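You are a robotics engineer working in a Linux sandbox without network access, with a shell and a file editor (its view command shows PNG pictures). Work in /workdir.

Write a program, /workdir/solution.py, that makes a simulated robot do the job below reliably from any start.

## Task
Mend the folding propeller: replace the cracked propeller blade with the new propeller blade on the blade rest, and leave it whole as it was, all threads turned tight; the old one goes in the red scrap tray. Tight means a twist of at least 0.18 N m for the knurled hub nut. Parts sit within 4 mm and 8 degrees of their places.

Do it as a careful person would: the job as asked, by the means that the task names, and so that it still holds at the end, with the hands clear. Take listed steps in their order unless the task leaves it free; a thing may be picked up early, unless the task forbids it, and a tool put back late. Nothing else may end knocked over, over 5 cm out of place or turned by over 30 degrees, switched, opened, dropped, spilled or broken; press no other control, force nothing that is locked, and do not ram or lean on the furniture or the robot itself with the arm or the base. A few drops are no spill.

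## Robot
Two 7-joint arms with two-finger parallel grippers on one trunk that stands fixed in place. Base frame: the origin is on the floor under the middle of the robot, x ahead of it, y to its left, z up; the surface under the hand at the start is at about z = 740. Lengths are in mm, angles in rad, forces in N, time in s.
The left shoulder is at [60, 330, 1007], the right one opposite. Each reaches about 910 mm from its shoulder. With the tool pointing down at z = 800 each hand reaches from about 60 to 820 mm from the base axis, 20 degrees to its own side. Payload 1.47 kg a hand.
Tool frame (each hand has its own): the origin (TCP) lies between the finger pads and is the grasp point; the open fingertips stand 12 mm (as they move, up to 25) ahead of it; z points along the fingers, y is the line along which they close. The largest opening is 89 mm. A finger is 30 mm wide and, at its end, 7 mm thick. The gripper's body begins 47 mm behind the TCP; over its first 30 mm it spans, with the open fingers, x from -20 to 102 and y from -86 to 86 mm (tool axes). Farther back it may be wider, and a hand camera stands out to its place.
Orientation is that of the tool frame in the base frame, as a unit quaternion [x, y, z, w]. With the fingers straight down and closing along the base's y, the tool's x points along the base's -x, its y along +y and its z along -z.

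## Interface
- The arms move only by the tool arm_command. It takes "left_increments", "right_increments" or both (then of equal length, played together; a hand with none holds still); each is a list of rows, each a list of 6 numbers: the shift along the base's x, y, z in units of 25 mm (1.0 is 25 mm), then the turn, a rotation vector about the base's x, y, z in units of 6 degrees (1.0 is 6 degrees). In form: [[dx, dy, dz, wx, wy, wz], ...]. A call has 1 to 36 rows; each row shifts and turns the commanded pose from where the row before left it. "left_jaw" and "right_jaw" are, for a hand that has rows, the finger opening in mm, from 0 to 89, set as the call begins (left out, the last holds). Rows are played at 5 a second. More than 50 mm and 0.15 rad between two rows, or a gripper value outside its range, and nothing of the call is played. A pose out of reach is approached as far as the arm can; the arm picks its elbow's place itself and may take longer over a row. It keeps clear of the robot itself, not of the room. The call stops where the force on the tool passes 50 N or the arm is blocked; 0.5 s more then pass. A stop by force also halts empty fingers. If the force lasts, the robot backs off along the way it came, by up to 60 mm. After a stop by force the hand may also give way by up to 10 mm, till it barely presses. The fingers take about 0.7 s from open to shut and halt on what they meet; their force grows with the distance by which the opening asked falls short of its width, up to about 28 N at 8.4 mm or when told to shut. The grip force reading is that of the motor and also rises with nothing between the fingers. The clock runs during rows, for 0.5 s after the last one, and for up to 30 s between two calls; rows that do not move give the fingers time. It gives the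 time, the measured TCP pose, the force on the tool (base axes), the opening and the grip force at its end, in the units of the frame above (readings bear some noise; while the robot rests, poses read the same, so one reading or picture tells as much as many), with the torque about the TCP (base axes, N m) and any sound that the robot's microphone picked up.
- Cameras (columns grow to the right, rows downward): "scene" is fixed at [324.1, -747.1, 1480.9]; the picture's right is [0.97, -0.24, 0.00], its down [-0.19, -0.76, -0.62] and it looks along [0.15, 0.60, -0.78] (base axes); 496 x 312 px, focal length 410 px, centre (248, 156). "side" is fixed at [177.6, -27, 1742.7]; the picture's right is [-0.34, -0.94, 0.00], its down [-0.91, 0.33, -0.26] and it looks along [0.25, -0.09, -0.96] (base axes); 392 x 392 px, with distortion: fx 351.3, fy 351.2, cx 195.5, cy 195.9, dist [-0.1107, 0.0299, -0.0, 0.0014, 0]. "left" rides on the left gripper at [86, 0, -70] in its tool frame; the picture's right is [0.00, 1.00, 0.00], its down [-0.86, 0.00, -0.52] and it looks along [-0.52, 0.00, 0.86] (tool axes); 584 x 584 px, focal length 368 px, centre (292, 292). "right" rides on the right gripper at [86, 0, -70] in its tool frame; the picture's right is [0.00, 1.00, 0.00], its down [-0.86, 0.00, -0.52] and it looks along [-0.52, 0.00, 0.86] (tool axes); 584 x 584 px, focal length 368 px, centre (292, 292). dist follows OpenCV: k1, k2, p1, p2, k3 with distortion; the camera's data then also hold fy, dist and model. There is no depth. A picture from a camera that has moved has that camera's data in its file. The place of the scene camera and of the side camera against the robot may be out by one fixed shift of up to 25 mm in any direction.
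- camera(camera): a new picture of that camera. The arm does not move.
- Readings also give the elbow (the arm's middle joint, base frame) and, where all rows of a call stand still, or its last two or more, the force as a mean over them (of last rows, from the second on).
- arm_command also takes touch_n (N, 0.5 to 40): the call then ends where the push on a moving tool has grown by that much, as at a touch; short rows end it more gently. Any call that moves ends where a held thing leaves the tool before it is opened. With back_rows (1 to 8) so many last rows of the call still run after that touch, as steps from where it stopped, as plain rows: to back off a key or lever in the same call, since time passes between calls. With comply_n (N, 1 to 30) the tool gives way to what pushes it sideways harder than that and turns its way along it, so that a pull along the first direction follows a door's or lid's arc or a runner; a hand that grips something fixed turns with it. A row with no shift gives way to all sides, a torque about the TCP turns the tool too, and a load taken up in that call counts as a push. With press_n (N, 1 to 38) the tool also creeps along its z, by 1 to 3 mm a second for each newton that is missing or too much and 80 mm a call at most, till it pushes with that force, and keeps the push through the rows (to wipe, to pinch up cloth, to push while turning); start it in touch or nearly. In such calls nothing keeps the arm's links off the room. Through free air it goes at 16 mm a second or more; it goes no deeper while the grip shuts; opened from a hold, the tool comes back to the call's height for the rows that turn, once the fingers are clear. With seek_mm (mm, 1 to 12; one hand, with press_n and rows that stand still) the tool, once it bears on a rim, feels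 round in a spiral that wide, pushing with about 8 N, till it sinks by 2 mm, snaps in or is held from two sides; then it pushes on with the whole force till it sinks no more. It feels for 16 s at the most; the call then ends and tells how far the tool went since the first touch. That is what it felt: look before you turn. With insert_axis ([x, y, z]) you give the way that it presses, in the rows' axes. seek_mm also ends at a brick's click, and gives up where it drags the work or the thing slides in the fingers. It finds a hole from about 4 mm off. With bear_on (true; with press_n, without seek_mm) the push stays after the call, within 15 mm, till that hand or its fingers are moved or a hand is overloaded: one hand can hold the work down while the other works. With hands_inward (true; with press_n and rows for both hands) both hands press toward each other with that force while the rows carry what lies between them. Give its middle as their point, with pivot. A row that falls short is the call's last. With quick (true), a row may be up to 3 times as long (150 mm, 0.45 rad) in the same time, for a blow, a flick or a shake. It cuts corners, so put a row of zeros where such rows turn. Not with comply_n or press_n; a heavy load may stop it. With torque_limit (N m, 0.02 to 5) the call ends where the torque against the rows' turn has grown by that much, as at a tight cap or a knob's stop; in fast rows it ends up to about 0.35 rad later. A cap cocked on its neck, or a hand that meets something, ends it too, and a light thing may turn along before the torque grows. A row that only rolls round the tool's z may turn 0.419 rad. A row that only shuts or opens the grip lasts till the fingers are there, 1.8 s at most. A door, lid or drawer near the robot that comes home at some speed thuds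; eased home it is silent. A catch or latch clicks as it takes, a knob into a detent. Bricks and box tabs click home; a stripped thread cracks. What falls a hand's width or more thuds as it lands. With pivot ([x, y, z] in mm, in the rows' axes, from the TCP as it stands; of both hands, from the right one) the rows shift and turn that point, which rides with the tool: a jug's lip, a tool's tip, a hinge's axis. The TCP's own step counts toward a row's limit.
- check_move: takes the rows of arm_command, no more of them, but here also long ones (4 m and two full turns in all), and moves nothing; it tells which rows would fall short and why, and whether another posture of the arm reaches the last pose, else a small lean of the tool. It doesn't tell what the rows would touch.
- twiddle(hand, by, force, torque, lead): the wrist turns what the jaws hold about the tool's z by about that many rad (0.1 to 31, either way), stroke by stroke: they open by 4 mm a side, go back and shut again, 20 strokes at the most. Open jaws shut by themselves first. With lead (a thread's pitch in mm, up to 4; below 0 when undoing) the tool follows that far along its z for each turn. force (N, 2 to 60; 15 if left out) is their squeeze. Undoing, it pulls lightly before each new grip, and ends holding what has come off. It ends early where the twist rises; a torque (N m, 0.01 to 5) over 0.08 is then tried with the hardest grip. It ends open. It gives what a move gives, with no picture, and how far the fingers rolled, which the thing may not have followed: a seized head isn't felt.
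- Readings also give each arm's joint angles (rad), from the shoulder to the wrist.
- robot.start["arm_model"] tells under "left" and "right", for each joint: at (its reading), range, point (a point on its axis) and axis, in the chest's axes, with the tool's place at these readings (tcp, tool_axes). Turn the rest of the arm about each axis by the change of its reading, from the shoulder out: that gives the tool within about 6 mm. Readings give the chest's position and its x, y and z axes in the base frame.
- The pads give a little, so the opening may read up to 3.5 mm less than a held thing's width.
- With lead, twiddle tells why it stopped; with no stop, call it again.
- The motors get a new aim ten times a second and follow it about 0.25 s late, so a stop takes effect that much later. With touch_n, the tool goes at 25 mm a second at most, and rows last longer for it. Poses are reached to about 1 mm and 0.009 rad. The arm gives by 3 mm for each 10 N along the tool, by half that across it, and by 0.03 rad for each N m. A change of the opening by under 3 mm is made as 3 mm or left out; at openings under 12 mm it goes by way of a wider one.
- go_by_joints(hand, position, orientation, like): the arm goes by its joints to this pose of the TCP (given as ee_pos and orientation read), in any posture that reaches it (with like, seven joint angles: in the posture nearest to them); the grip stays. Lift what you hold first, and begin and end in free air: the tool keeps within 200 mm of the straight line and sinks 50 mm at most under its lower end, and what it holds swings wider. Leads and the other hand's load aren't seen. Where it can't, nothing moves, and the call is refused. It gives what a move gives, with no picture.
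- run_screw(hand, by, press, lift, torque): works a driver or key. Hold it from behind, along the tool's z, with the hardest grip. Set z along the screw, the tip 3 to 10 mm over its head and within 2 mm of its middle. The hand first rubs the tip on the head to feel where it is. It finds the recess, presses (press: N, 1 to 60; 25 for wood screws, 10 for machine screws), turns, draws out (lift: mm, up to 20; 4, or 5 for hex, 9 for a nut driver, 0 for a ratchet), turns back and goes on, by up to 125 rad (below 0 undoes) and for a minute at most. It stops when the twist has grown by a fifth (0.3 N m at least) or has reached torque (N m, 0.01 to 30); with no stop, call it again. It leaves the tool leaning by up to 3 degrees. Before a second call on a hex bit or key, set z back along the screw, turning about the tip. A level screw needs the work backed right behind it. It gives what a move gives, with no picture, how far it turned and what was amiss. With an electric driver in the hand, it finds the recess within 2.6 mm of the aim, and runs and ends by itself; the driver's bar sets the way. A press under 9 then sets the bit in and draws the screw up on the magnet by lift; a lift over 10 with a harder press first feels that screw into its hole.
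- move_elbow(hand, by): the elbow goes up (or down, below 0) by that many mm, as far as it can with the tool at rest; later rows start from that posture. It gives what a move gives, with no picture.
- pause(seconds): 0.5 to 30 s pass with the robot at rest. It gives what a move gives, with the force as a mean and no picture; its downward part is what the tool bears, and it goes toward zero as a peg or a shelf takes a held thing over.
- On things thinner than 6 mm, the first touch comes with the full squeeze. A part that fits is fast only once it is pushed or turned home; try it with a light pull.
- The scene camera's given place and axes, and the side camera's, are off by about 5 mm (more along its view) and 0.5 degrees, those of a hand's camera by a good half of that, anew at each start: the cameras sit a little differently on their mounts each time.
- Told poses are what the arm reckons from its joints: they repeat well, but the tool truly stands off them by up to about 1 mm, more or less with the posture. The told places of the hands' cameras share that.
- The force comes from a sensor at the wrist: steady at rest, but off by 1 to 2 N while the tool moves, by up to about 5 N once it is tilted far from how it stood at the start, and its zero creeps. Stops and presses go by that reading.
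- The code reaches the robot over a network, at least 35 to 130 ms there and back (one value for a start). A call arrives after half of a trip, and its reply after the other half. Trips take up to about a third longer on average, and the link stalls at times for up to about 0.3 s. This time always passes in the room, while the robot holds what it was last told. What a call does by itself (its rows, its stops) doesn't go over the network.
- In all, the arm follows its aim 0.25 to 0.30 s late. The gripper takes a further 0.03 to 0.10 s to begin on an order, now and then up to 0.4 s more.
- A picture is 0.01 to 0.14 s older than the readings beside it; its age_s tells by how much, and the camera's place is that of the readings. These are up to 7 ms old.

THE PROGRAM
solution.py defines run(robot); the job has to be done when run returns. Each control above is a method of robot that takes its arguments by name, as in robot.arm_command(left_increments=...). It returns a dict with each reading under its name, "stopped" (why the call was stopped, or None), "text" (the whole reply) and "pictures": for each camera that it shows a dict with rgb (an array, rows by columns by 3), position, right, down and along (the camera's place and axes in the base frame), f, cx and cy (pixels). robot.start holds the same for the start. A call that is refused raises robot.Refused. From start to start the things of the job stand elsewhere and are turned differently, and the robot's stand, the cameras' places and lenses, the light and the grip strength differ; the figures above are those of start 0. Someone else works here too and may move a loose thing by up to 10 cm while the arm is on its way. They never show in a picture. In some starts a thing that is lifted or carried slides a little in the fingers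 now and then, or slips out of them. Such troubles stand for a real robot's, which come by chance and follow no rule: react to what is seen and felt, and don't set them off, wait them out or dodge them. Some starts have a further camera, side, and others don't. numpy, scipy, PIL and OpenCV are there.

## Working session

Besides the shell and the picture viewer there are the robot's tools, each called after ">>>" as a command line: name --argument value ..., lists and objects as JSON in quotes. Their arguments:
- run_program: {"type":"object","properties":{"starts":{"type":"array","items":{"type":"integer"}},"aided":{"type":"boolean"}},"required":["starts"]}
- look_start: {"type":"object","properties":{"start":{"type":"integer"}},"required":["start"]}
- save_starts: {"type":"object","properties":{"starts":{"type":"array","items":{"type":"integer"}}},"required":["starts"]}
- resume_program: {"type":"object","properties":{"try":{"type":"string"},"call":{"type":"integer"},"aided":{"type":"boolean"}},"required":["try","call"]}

Start 0 reads:
t: 0.0
left_ee_pos: [384.7, 71.1, 1055.0]
left_orientation: [-0.001, 1.0, 0.001, -0.001]
left_contact_force: [0.0, 0.0, 0.0]
left_torque: [0.0, 0.0, 0.0]
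left_width: 88.9
left_gripper_force: 0.1
left_joint angles: [0.696, -0.215, -0.021, 2.014, -0.005, 1.344, -2.464]
left_elbow: [52.1, 337.9, 1304.1]
right_ee_pos: [397.9, -236.5, 1095.4]
right_orientation: [0.0, 1.0, 0.001, 0.0]
right_contact_force: [0.0, 0.0, 0.0]
right_torque: [0.0, 0.0, 0.0]
right_width: 88.9
right_gripper_force: 0.1
right_joint angles: [1.346, -0.663, -0.74, 2.063, -0.428, 1.599, -2.431]
right_elbow: [60.8, -483.8, 1262.0]
chest position: [-0.1, 0.1, 1007.1]
chest axes: [[1.0, 0.0004, 0.0], [-0.0004, 1.0, 0.0], [0.0, 0.0, 1.0]]
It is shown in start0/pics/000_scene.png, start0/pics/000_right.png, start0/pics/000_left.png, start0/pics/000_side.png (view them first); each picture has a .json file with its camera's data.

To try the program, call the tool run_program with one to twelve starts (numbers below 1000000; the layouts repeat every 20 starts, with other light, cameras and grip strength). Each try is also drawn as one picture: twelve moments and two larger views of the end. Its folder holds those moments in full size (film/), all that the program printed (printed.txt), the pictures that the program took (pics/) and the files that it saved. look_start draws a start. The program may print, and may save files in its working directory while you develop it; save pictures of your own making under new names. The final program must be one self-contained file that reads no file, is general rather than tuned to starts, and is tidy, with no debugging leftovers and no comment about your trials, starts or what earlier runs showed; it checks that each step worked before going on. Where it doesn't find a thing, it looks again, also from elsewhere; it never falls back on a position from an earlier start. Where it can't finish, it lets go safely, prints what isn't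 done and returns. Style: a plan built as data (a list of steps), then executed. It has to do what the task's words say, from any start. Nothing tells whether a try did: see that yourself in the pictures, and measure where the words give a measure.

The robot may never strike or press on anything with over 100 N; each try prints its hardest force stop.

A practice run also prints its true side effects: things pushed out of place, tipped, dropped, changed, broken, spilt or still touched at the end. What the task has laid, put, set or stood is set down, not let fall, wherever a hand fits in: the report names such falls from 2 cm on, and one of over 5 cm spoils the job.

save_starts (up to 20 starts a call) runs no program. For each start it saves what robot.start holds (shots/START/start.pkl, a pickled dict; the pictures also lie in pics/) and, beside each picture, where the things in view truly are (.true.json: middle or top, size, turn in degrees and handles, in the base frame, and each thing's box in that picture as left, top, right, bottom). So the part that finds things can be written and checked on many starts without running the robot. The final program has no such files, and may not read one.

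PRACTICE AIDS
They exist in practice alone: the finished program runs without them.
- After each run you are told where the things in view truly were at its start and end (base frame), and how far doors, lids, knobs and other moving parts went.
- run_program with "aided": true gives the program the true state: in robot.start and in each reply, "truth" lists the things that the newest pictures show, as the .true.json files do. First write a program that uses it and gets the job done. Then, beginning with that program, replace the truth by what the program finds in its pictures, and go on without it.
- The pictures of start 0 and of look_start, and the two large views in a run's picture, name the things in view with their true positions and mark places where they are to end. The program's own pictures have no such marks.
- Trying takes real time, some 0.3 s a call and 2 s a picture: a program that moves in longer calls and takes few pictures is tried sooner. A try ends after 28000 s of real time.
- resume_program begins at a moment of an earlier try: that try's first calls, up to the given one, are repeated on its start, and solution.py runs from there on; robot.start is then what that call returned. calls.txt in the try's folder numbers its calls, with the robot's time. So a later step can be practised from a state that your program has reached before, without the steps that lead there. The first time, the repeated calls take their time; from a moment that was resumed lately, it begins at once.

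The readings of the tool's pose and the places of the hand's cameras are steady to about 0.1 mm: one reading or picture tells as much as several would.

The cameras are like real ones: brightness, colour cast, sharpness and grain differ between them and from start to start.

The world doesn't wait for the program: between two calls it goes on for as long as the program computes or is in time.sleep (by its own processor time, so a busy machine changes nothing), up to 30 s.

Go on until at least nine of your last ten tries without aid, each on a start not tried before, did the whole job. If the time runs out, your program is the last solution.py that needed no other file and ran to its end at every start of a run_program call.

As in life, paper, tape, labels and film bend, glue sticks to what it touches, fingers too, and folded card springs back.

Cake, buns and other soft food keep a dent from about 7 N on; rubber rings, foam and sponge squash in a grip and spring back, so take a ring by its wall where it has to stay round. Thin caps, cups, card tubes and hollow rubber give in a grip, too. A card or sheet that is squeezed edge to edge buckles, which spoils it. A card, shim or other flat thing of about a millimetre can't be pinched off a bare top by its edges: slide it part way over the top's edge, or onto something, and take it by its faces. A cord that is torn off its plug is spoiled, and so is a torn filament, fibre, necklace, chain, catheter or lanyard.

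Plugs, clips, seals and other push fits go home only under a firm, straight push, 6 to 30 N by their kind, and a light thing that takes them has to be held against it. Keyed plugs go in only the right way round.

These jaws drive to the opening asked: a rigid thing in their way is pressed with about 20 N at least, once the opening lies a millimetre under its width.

```bash
cd /workdir; ls -laR . | head -50; cat start0/pics/*.json; nproc; python3 -V
```

```text
.:
total 16
drwxr-xr-x  4 agent agent 4096 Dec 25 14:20 .
drwxr-xr-x 22 root  root  4096 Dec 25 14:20 ..
drwxr-xr-x  2 agent agent 4096 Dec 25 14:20 pics
drwxr-xr-x  3 agent agent 4096 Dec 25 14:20 start0

./pics:
total 8
drwxr-xr-x 2 agent agent 4096 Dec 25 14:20 .
drwxr-xr-x 4 agent agent 4096 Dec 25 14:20 ..

./start0:
total 12
drwxr-xr-x 3 agent agent 4096 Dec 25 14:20 .
drwxr-xr-x 4 agent agent 4096 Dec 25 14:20 ..
drwxr-xr-x 2 agent agent 4096 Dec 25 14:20 pics

./start0/pics:
total 1252
drwxr-xr-x 2 agent agent   4096 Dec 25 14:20 .
drwxr-xr-x 3 agent agent   4096 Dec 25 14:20 ..
-rw-r--r-- 1 agent agent    192 Jan  1  1970 000_left.json
-rw-r--r-- 1 agent agent 425997 Jan  1  1970 000_left.png
-rw-r--r-- 1 agent agent    194 Jan  1  1970 000_right.json
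-rw-r--r-- 1 agent agent 366620 Jan  1  1970 000_right.png
-rw-r--r-- 1 agent agent    194 Jan  1  1970 000_scene.json
-rw-r--r-- 1 agent agent 225389 Jan  1  1970 000_scene.png
-rw-r--r-- 1 agent agent    272 Jan  1  1970 000_side.json
-rw-r--r-- 1 agent agent 225377 Jan  1  1970 000_side.png
{"position": [298.5, 70.7, 1125.5], "right": [-0.0011, 1.0, 0.0012], "down": [0.8566, 0.0003, 0.5161], "along": [0.5161, 0.0016, -0.8566], "f": 368.2, "cx": 292.0, "cy": 292.0, "age_s": 0.105}{"position": [311.0, -236.5, 1164.4], "right": [-0.0011, 1.0, 0.0006], "down": [0.8558, 0.0006, 0.5173], "along": [0.5173, 0.0011, -0.8558], "f": 368.2, "cx": 292.0, "cy": 292.0, "age_s": 0.104}{"position": [324.1, -747.1, 1480.9], "right": [0.9696, -0.2447, 0.0], "down": [-0.192, -0.7607, -0.62], "along": [0.1517, 0.6012, -0.7846], "f": 409.5, "cx": 248.0, "cy": 156.0, "age_s": 0.082}{"position": [177.6, -27.0, 1742.7], "right": [-0.3394, -0.9406, 0.0], "down": [-0.9075, 0.3274, -0.263], "along": [0.2474, -0.0893, -0.9648], "f": 351.3, "cx": 195.5, "cy": 195.9, "fy": 351.2, "dist": [-0.1107, 0.0299, -0.0, 0.0014, 0], "model": "radial", "age_s": 0.088}2
Python 3.13.15
```

View /workdir/start0/pics/000_scene.png

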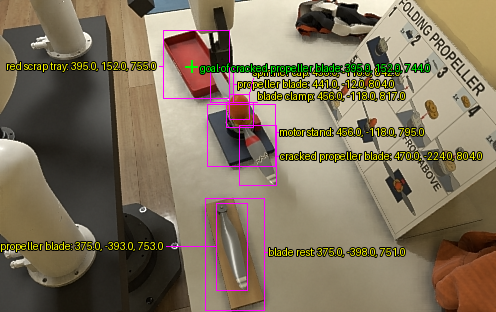

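View /workdir/start0/pics/000_right.png

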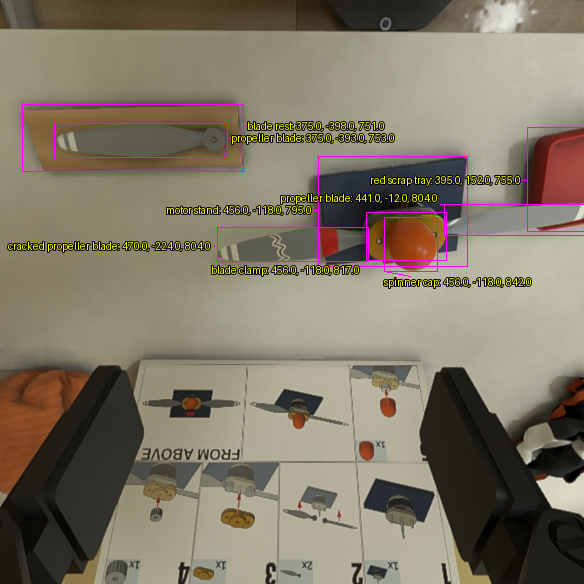

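View /workdir/start0/pics/000_left.png

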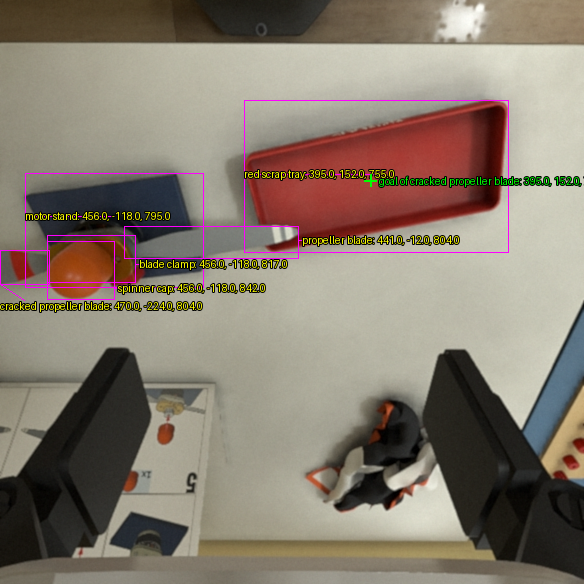

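View /workdir/start0/pics/000_side.png

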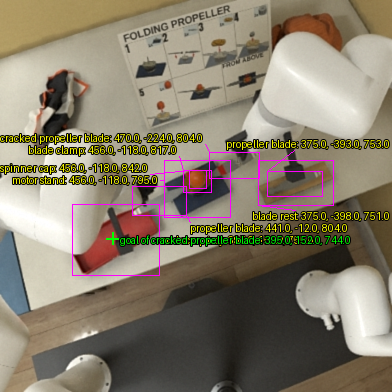

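>>> save_starts --starts '[0,1,2,3,4,5,6,7,8,9,10,11,12,13,14,15,16,17,18,19]'

```text
shots/0: start.pkl, pics/000_scene.true.json, pics/000_right.true.json, pics/000_left.true.json, pics/000_side.true.json
shots/1: start.pkl, pics/000_scene.true.json, pics/000_right.true.json, pics/000_left.true.json, pics/000_side.true.json
shots/2: start.pkl, pics/000_scene.true.json, pics/000_right.true.json, pics/000_left.true.json, pics/000_side.true.json
shots/3: start.pkl, pics/000_scene.true.json, pics/000_right.true.json, pics/000_left.true.json, pics/000_side.true.json
shots/4: start.pkl, pics/000_scene.true.json, pics/000_right.true.json, pics/000_left.true.json, pics/000_side.true.json
shots/5: start.pkl, pics/000_scene.true.json, pics/000_right.true.json, pics/000_left.true.json, pics/000_side.true.json
shots/6: start.pkl, pics/000_scene.true.json, pics/000_right.true.json, pics/000_left.true.json, pics/000_side.true.json
shots/7: start.pkl, pics/000_scene.true.json, pics/000_right.true.json, pics/000_left.true.json, pics/000_side.true.json
shots/8: start.pkl, pics/000_scene.true.json, pics/000_right.true.json, pics/000_left.true.json, pics/000_side.true.json
shots/9: start.pkl, pics/000_scene.true.json, pics/000_right.true.json, pics/000_left.true.json, pics/000_side.true.json
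shots/10: start.pkl, pics/000_scene.true.json, pics/000_right.true.json, pics/000_left.true.json, pics/000_side.true.json
shots/11: start.pkl, pics/000_scene.true.json, pics/000_right.true.json, pics/000_left.true.json, pics/000_side.true.json
shots/12: start.pkl, pics/000_scene.true.json, pics/000_right.true.json, pics/000_left.true.json, pics/000_side.true.json
shots/13: start.pkl, pics/000_scene.true.json, pics/000_right.true.json, pics/000_left.true.json, pics/000_side.true.json
shots/14: start.pkl, pics/000_scene.true.json, pics/000_right.true.json, pics/000_left.true.json, pics/000_side.true.json
shots/15: start.pkl, pics/000_scene.true.json, pics/000_right.true.json, pics/000_left.true.json, pics/000_side.true.json
shots/16: start.pkl, pics/000_scene.true.json, pics/000_right.true.json, pics/000_left.true.json, pics/000_side.true.json
shots/17: start.pkl, pics/000_scene.true.json, pics/000_right.true.json, pics/000_left.true.json, pics/000_side.true.json
shots/18: start.pkl, pics/000_scene.true.json, pics/000_right.true.json, pics/000_left.true.json, pics/000_side.true.json
shots/19: start.pkl, pics/000_scene.true.json, pics/000_right.true.json, pics/000_left.true.json, pics/000_side.true.json
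```

```bash
cd /workdir; ls shots/0 shots/0/pics; cat shots/0/pics/000_scene.true.json; echo; cat shots/0/pics/000_right.true.json; python3 -c "
import pickle
d=pickle.load(open('shots/0/start.pkl','rb'))
for k,v in d.items():
    if k=='pictures':
        for c,p in v.items(): print(c,{a:(b.shape if a=='rgb' else b) for a,b in p.items()})
    else: print(k,':',v)
"
```

```text
shots/0:
pics
start.pkl

shots/0/pics:
000_left.json
000_left.png
000_left.true.json
000_right.json
000_right.png
000_right.true.json
000_scene.json
000_scene.png
000_scene.true.json
000_side.json
000_side.png
000_side.true.json
{"time_s": 0.0, "things": [{"name": "motor stand", "centre": [456.0, -118.0, 795.0], "size": [160.0, 110.0, 110.0], "yaw": -82.0, "tilt": 0, "foot_top_z": [740.0, 850.0], "box": [207, 104, 275, 166]}, {"name": "propeller blade", "centre": [375.0, -393.0, 753.0], "size": [181.0, 31.0, 12.0], "yaw": -88.0, "tilt": 3, "foot_top_z": [744.0, 761.0], "box": [216, 203, 247, 290]}, {"name": "propeller blade", "centre": [441.0, -12.0, 804.0], "size": [181.0, 31.0, 12.0], "yaw": 98.0, "tilt": 0, "foot_top_z": [798.0, 810.0], "box": [210, 67, 233, 102]}, {"name": "blade clamp", "centre": [456.0, -118.0, 817.0], "size": [72.0, 44.0, 14.0], "yaw": -82.0, "tilt": 0, "foot_top_z": [810.0, 824.0], "box": [226, 102, 253, 127]}, {"name": "spinner cap", "centre": [456.0, -118.0, 842.0], "size": [44.0, 44.0, 47.0], "yaw": -82.0, "tilt": 0, "foot_top_z": [818.0, 865.0], "box": [229, 94, 249, 119]}, {"name": "cracked propeller blade", "centre": [470.0, -224.0, 804.0], "size": [181.0, 31.0, 12.0], "yaw": -82.0, "tilt": 0, "foot_top_z": [798.0, 810.0], "box": [239, 125, 276, 185]}, {"name": "red scrap tray", "top": [395.0, 152.0, 744.0], "size": [230.0, 90.0], "yaw": -78.0}, {"name": "red scrap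 tray", "centre": [395.0, 152.0, 755.0], "size": [240.0, 100.0, 30.0], "yaw": -78.0, "tilt": 0, "foot_top_z": [740.0, 770.0], "box": [163, 30, 229, 98]}, {"name": "blade rest", "centre": [375.0, -398.0, 751.0], "size": [220.0, 60.0, 23.0], "yaw": -88.0, "tilt": 0, "foot_top_z": [740.0, 763.0], "box": [205, 198, 264, 310]}]}
{"time_s": 0.0, "things": [{"name": "motor stand", "centre": [456.0, -118.0, 795.0], "size": [160.0, 110.0, 110.0], "yaw": -82.0, "tilt": 0, "foot_top_z": [740.0, 850.0], "box": [318, 156, 467, 266]}, {"name": "propeller blade", "centre": [375.0, -393.0, 753.0], "size": [181.0, 31.0, 12.0], "yaw": -88.0, "tilt": 3, "foot_top_z": [744.0, 761.0], "box": [54, 123, 227, 157]}, {"name": "propeller blade", "centre": [441.0, -12.0, 804.0], "size": [181.0, 31.0, 12.0], "yaw": 98.0, "tilt": 0, "foot_top_z": [798.0, 810.0], "box": [444, 204, 584, 235]}, {"name": "blade clamp", "centre": [456.0, -118.0, 817.0], "size": [72.0, 44.0, 14.0], "yaw": -82.0, "tilt": 0, "foot_top_z": [810.0, 824.0], "box": [366, 212, 446, 260]}, {"name": "spinner cap", "centre": [456.0, -118.0, 842.0], "size": [44.0, 44.0, 47.0], "yaw": -82.0, "tilt": 0, "foot_top_z": [818.0, 865.0], "box": [384, 217, 437, 271]}, {"name": "cracked propeller blade", "centre": [470.0, -224.0, 804.0], "size": [181.0, 31.0, 12.0], "yaw": -82.0, "tilt": 0, "foot_top_z": [798.0, 810.0], "box": [217, 227, 368, 261]}, {"name": "red scrap tray", "top": [395.0, 152.0, 744.0], "size": [230.0, 90.0], "yaw": -78.0}, {"name": "red scrap tray", "centre": [395.0, 152.0, 755.0], "size": [240.0, 100.0, 30.0], "yaw": -78.0, "tilt": 0, "foot_top_z": [740.0, 770.0], "box": [527, 127, 584, 231]}, {"name": "blade rest", "centre": [375.0, -398.0, 751.0], "size": [220.0, 60.0, 23.0], "yaw": -88.0, "tilt": 0, "foot_top_z": [740.0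, 763.0], "box": [22, 104, 243, 171]}]}stopped : None
text : t: 0.0
left_ee_pos: [384.7, 71.1, 1055.0]
left_orientation: [-0.001, 1.0, 0.001, -0.001]
left_contact_force: [0.0, 0.0, 0.0]
left_torque: [0.0, 0.0, 0.0]
left_width: 88.9
left_gripper_force: 0.1
left_joint angles: [0.696, -0.215, -0.021, 2.014, -0.005, 1.344, -2.464]
left_elbow: [52.1, 337.9, 1304.1]
right_ee_pos: [397.9, -236.5, 1095.4]
right_orientation: [0.0, 1.0, 0.001, 0.0]
right_contact_force: [0.0, 0.0, 0.0]
right_torque: [0.0, 0.0, 0.0]
right_width: 88.9
right_gripper_force: 0.1
right_joint angles: [1.346, -0.663, -0.74, 2.063, -0.428, 1.599, -2.431]
right_elbow: [60.8, -483.8, 1262.0]
chest position: [-0.1, 0.1, 1007.1]
chest axes: [[1.0, 0.0004, 0.0], [-0.0004, 1.0, 0.0], [0.0, 0.0, 1.0]]
t : 0.0
left_ee_pos : [384.7, 71.1, 1055.0]
left_orientation : [-0.001, 1.0, 0.001, -0.001]
left_contact_force : [0.0, 0.0, 0.0]
left_torque : [0.0, 0.0, 0.0]
left_width : 88.9
left_gripper_force : 0.1
left_joint angles : [0.696, -0.215, -0.021, 2.014, -0.005, 1.344, -2.464]
left_elbow : [52.1, 337.9, 1304.1]
right_ee_pos : [397.9, -236.5, 1095.4]
right_orientation : [0.0, 1.0, 0.001, 0.0]
right_contact_force : [0.0, 0.0, 0.0]
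right_torque : [0.0, 0.0, 0.0]
right_width : 88.9
right_gripper_force : 0.1
right_joint angles : [1.346, -0.663, -0.74, 2.063, -0.428, 1.599, -2.431]
right_elbow : [60.8, -483.8, 1262.0]
chest position : [-0.1, 0.1, 1007.1]
chest axes : [[1.0, 0.0004, 0.0], [-0.0004, 1.0, 0.0], [0.0, 0.0, 1.0]]
scene {'position': array([ 324.1, -747.1, 1480.9]), 'right': array([ 0.9696, -0.2447,  0.    ]), 'down': array([-0.192 , -0.7607, -0.62  ]), 'along': array([ 0.1517,  0.6012, -0.7846]), 'f': 409.5, 'cx': 248.0, 'cy': 156.0, 'age_s': 0.082, 'rgb': (312, 496, 3)}
right {'position': array([ 311. , -236.5, 1164.4]), 'right': array([-1.1e-03,  1.0e+00,  6.0e-04]), 'down': array([8.558e-01, 6.000e-04, 5.173e-01]), 'along': array([ 0.5173,  0.0011, -0.8558]), 'f': 368.2, 'cx': 292.0, 'cy': 292.0, 'age_s': 0.104, 'rgb': (584, 584, 3)}
left {'position': array([ 298.5,   70.7, 1125.5]), 'right': array([-0.0011,  1.    ,  0.0012]), 'down': array([8.566e-01, 3.000e-04, 5.161e-01]), 'along': array([ 0.5161,  0.0016, -0.8566]), 'f': 368.2, 'cx': 292.0, 'cy': 292.0, 'age_s': 0.105, 'rgb': (584, 584, 3)}
side {'position': array([ 177.6,  -27. , 1742.7]), 'right': array([-0.3394, -0.9406,  0.    ]), 'down': array([-0.9075,  0.3274, -0.263 ]), 'along': array([ 0.2474, -0.0893, -0.9648]), 'f': 351.3, 'cx': 195.5, 'cy': 195.9, 'fy': 351.2, 'dist': array([-0.1107,  0.0299, -0.    ,  0.0014,  0.    ]), 'model': 'radial', 'age_s': 0.088, 'rgb': (392, 392, 3)}
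arm_model : {'left': {'at': [0.69639, -0.21502, -0.02059, 2.01481, -0.00489, 1.34373, -2.46371], 'range': [[-3.05433, 3.05433], [-2.02458, 2.05949], [-3.05433, 3.05433], [-0.05236, 3.15905], [-3.05433, 3.05433], [-1.65806, 3.10669], [-3.05433, 3.05433]], 'point': [[60.0, 330.0, 0.0], [60.0, 330.0, 0.0], [12.0, 370.1, 286.3], [52.1, 338.0, 297.5], [325.9, 118.2, 295.2], [325.9, 118.2, 295.2], [385.0, 70.7, 198.0]], 'axis': [[0.0, 0.0, -1.0], [0.6415, 0.7671, 0.0], [0.1637, -0.1369, -0.977], [0.6259, 0.7799, -0.0044], [-0.7589, 0.6104, 0.227], [0.6268, 0.7792, 0.0003], [0.0013, -0.0015, 1.0]], 'slides': [False, False, False, False, False, False, False], 'tcp': [384.8, 71.0, 48.2], 'tool_axes': [[-1.0, -0.0005, 0.0013], [-0.0005, 1.0, 0.0015], [-0.0013, 0.0015, -1.0]]}, 'right': {'at': [1.34652, -0.66305, -0.73967, 2.06298, -0.42778, 1.59785, -2.43177], 'range': [[-3.05433, 3.05433], [-2.02458, 2.05949], [-3.05433, 3.05433], [-0.05236, 3.15905], [-3.05433, 3.05433], [-1.65806, 3.10669], [-3.05433, 3.05433]], 'point': [[60.0, -330.0, 0.0], [60.0, -330.0, 0.0], [19.9, -505.8, 230.9], [61.2, -483.9, 254.8], [340.2, -286.4, 335.0], [340.2, -286.4, 335.0], [397.9, -236.7, 238.1]], 'axis': [[0.0, 0.0, 1.0], [-0.9749, 0.2224, 0.0], [-0.1369, -0.6001, 0.7881], [-0.6021, 0.6822, 0.4148], [0.7579, 0.6517, 0.0283], [-0.652, 0.7582, 0.0002], [0.0008, 0.0009, -1.0]], 'slides': [False, False, False, False, False, False, False], 'tcp': [398.1, -236.6, 88.3], 'tool_axes': [[-1.0, -0.0004, -0.0008], [-0.0004, 1.0, 0.0009], [0.0008, 0.0009, -1.0]]}}
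```

```bash
cd /workdir; cat > tools_list.py <<'E'
import json,glob,pickle,numpy as np
from PIL import Image
for s in range(20):
    d=pickle.load(open(f'shots/{s}/start.pkl','rb'))
    th={}
    for f in glob.glob(f'shots/{s}/pics/*.true.json'):
        for t in json.load(open(f))['things']:
            if 'centre' in t: th[(t['name'],tuple(t['centre']))]=t
    print('==',s,'L',d['left_ee_pos'],'R',d['right_ee_pos'],d['chest position'],list(d['pictures']))
    for k in sorted(th):
        t=th[k];print('   ',t['name'],t['centre'],t['size'],t['yaw'],t['tilt'],t['foot_top_z'])
E
python3 tools_list.py
python3 -c "
import pickle,numpy as np,cv2
for cam in ['scene','side','left','right']:
    ims=[]
    for s in range(20):
        d=pickle.load(open(f'shots/{s}/start.pkl','rb'))
        im=d['pictures'][cam]['rgb'] if cam in d['pictures'] else np.zeros((10,10,3),np.uint8)
        print(cam,s,im.shape,end=';')
        sz=(496,312) if cam=='scene' else (400,400)
        im=cv2.resize(im,sz); cv2.putText(im,str(s),(5,25),0,.8,(255,255,0),2); ims.append(im)
    n=4 if cam=='scene' else 5
    M=np.vstack([np.hstack(ims[i:i+n]) for i in range(0,20,n)])
    cv2.imwrite(f'/tmp/m_{cam}.png',M[...,::-1])
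"
```

```text
== 0 L [384.7, 71.1, 1055.0] R [397.9, -236.5, 1095.4] [-0.1, 0.1, 1007.1] ['scene', 'right', 'left', 'side']
    blade clamp [456.0, -118.0, 817.0] [72.0, 44.0, 14.0] -82.0 0 [810.0, 824.0]
    blade rest [375.0, -398.0, 751.0] [220.0, 60.0, 23.0] -88.0 0 [740.0, 763.0]
    cracked propeller blade [470.0, -224.0, 804.0] [181.0, 31.0, 12.0] -82.0 0 [798.0, 810.0]
    motor stand [456.0, -118.0, 795.0] [160.0, 110.0, 110.0] -82.0 0 [740.0, 850.0]
    propeller blade [375.0, -393.0, 753.0] [181.0, 31.0, 12.0] -88.0 3 [744.0, 761.0]
    propeller blade [441.0, -12.0, 804.0] [181.0, 31.0, 12.0] 98.0 0 [798.0, 810.0]
    red scrap tray [395.0, 152.0, 755.0] [240.0, 100.0, 30.0] -78.0 0 [740.0, 770.0]
    spinner cap [456.0, -118.0, 842.0] [44.0, 44.0, 47.0] -82.0 0 [818.0, 865.0]
== 1 L [460.0, 50.3, 997.0] R [416.0, -334.9, 1016.7] [0.1, 0.2, 1007.0] ['scene', 'right', 'left', 'side']
    blade clamp [540.0, -175.0, 817.0] [72.0, 44.0, 14.0] -70.0 0 [810.0, 824.0]
    blade rest [369.0, -362.0, 751.0] [220.0, 60.0, 23.0] -103.0 0 [740.0, 763.0]
    cracked propeller blade [576.0, -275.0, 804.0] [181.0, 31.0, 12.0] -70.0 0 [798.0, 810.0]
    leaflet [756.0, -106.0, 873.0] [420.0, 193.0, 265.0] -91.0 0 [740.0, 1005.0]
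    motor stand [540.0, -175.0, 795.0] [160.0, 110.0, 110.0] -70.0 0 [740.0, 850.0]
    propeller blade [334.0, -400.0, 751.0] [181.0, 31.0, 12.0] -89.0 3 [740.0, 762.0]
    propeller blade [504.0, -75.0, 804.0] [181.0, 31.0, 12.0] 110.0 0 [798.0, 810.0]
    red scrap tray [316.0, 225.0, 755.0] [240.0, 100.0, 30.0] -85.0 0 [740.0, 770.0]
    spinner cap [540.0, -175.0, 842.0] [44.0, 44.0, 47.0] -70.0 0 [818.0, 865.0]
== 2 L [443.3, 133.4, 996.8] R [424.7, -185.8, 1023.9] [-0.0, 0.0, 1006.9] ['scene', 'right', 'left', 'side']
    blade clamp [343.0, -52.0, 817.0] [72.0, 44.0, 14.0] -106.0 0 [810.0, 824.0]
    blade rest [328.0, -274.0, 751.0] [220.0, 60.0, 23.0] -99.0 0 [740.0, 763.0]
    cracked propeller blade [314.0, -154.0, 804.0] [181.0, 31.0, 12.0] -106.0 0 [798.0, 810.0]
    leaflet [761.0, -41.0, 873.0] [420.0, 193.0, 265.0] -95.0 0 [740.0, 1005.0]
    motor stand [343.0, -52.0, 795.0] [160.0, 110.0, 110.0] -106.0 0 [740.0, 850.0]
    propeller blade [330.0, -268.0, 753.0] [181.0, 31.0, 12.0] -99.0 3 [744.0, 761.0]
    propeller blade [372.0, 51.0, 804.0] [181.0, 31.0, 12.0] 74.0 0 [798.0, 810.0]
    red scrap tray [347.0, 217.0, 755.0] [240.0, 100.0, 30.0] -80.0 0 [740.0, 770.0]
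    spinner cap [343.0, -52.0, 842.0] [44.0, 44.0, 47.0] -106.0 0 [818.0, 865.0]
== 3 L [539.9, 31.2, 1050.0] R [473.3, -442.3, 1024.4] [0.2, -0.1, 1007.0] ['scene', 'right', 'left', 'side']
    blade clamp [414.0, -231.0, 817.0] [72.0, 44.0, 14.0] -87.0 0 [810.0, 824.0]
    blade rest [403.0, -482.0, 751.0] [220.0, 60.0, 23.0] -116.0 0 [740.0, 763.0]
scene 0 (312, 496, 3);scene 1 (312, 496, 3);scene 2 (312, 496, 3);scene 3 (312, 496, 3);scene 4 (312, 496, 3);scene 5 (312, 496, 3);scene 6 (312, 496, 3);scene 7 (312, 496, 3);scene 8 (312, 496, 3);scene 9 (312, 496, 3);scene 10 (312, 496, 3);scene 11 (312, 496, 3);scene 12 (312, 496, 3);scene 13 (312, 496, 3);scene 14 (312, 496, 3);scene 15 (312, 496, 3);scene 16 (312, 496, 3);scene 17 (312, 496, 3);scene 18 (312, 496, 3);scene 19 (312, 496, 3);side 0 (392, 392, 3);side 1 (392, 392, 3);side 2 (392, 392, 3);side 3 (392, 392, 3);side 4 (392, 392, 3);side 5 (392, 392, 3);side 6 (392, 392, 3);side 7 (392, 392, 3);side 8 (392, 392, 3);side 9 (392, 392, 3);side 10 (392, 392, 3);side 11 (392, 392, 3);side 12 (392, 392, 3);side 13 (392, 392, 3);side 14 (392, 392, 3);side 15 (392, 392, 3);side 16 (392, 392, 3);side 17 (392, 392, 3);side 18 (392, 392, 3);side 19 (392, 392, 3);left 0 (584, 584, 3);left 1 (584, 584, 3);left 2 (584, 584, 3);left 3 (584, 584, 3);left 4 (584, 584, 3);left 5 (584, 584, 3);left 6 (584, 584, 3);left 7 (584, 584, 3);left 8 (584, 584, 3);left 9 (584, 584, 3);left 10 (584, 584, 3);left 11 (584, 584, 3);left 12 (584, 584, 3);left 13 (584, 584, 3);left 14 (584, 584, 3);left 15 (584, 584, 3);left 16 (584, 584, 3);left 17 (584, 584, 3);left 18 (584, 584, 3);left 19 (584, 584, 3);right 0 (584, 584, 3);right 1 (584, 584, 3);right 2 (584, 584, 3);right 3 (584, 584, 3);right 4 (584, 584, 3);right 5 (584, 584, 3);right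 6 (584, 584, 3);right 7 (584, 584, 3);right 8 (584, 584, 3);right 9 (584, 584, 3);right 10 (584, 584, 3);right 11 (584, 584, 3);right 12 (584, 584, 3);right 13 (584, 584, 3);right 14 (584, 584, 3);right 15 (584, 584, 3);right 16 (584, 584, 3);right 17 (584, 584, 3);right 18 (584, 584, 3);right 19 (584, 584, 3);Traceback (most recent call last):
  File "/workdir/tools_list.py", line 11, in <module>
    t=th[k];print('   ',t['name'],t['centre'],t['size'],t['yaw'],t['tilt'],t['foot_top_z'])
                                              ~^^^^^^^^
KeyError: 'size'
```

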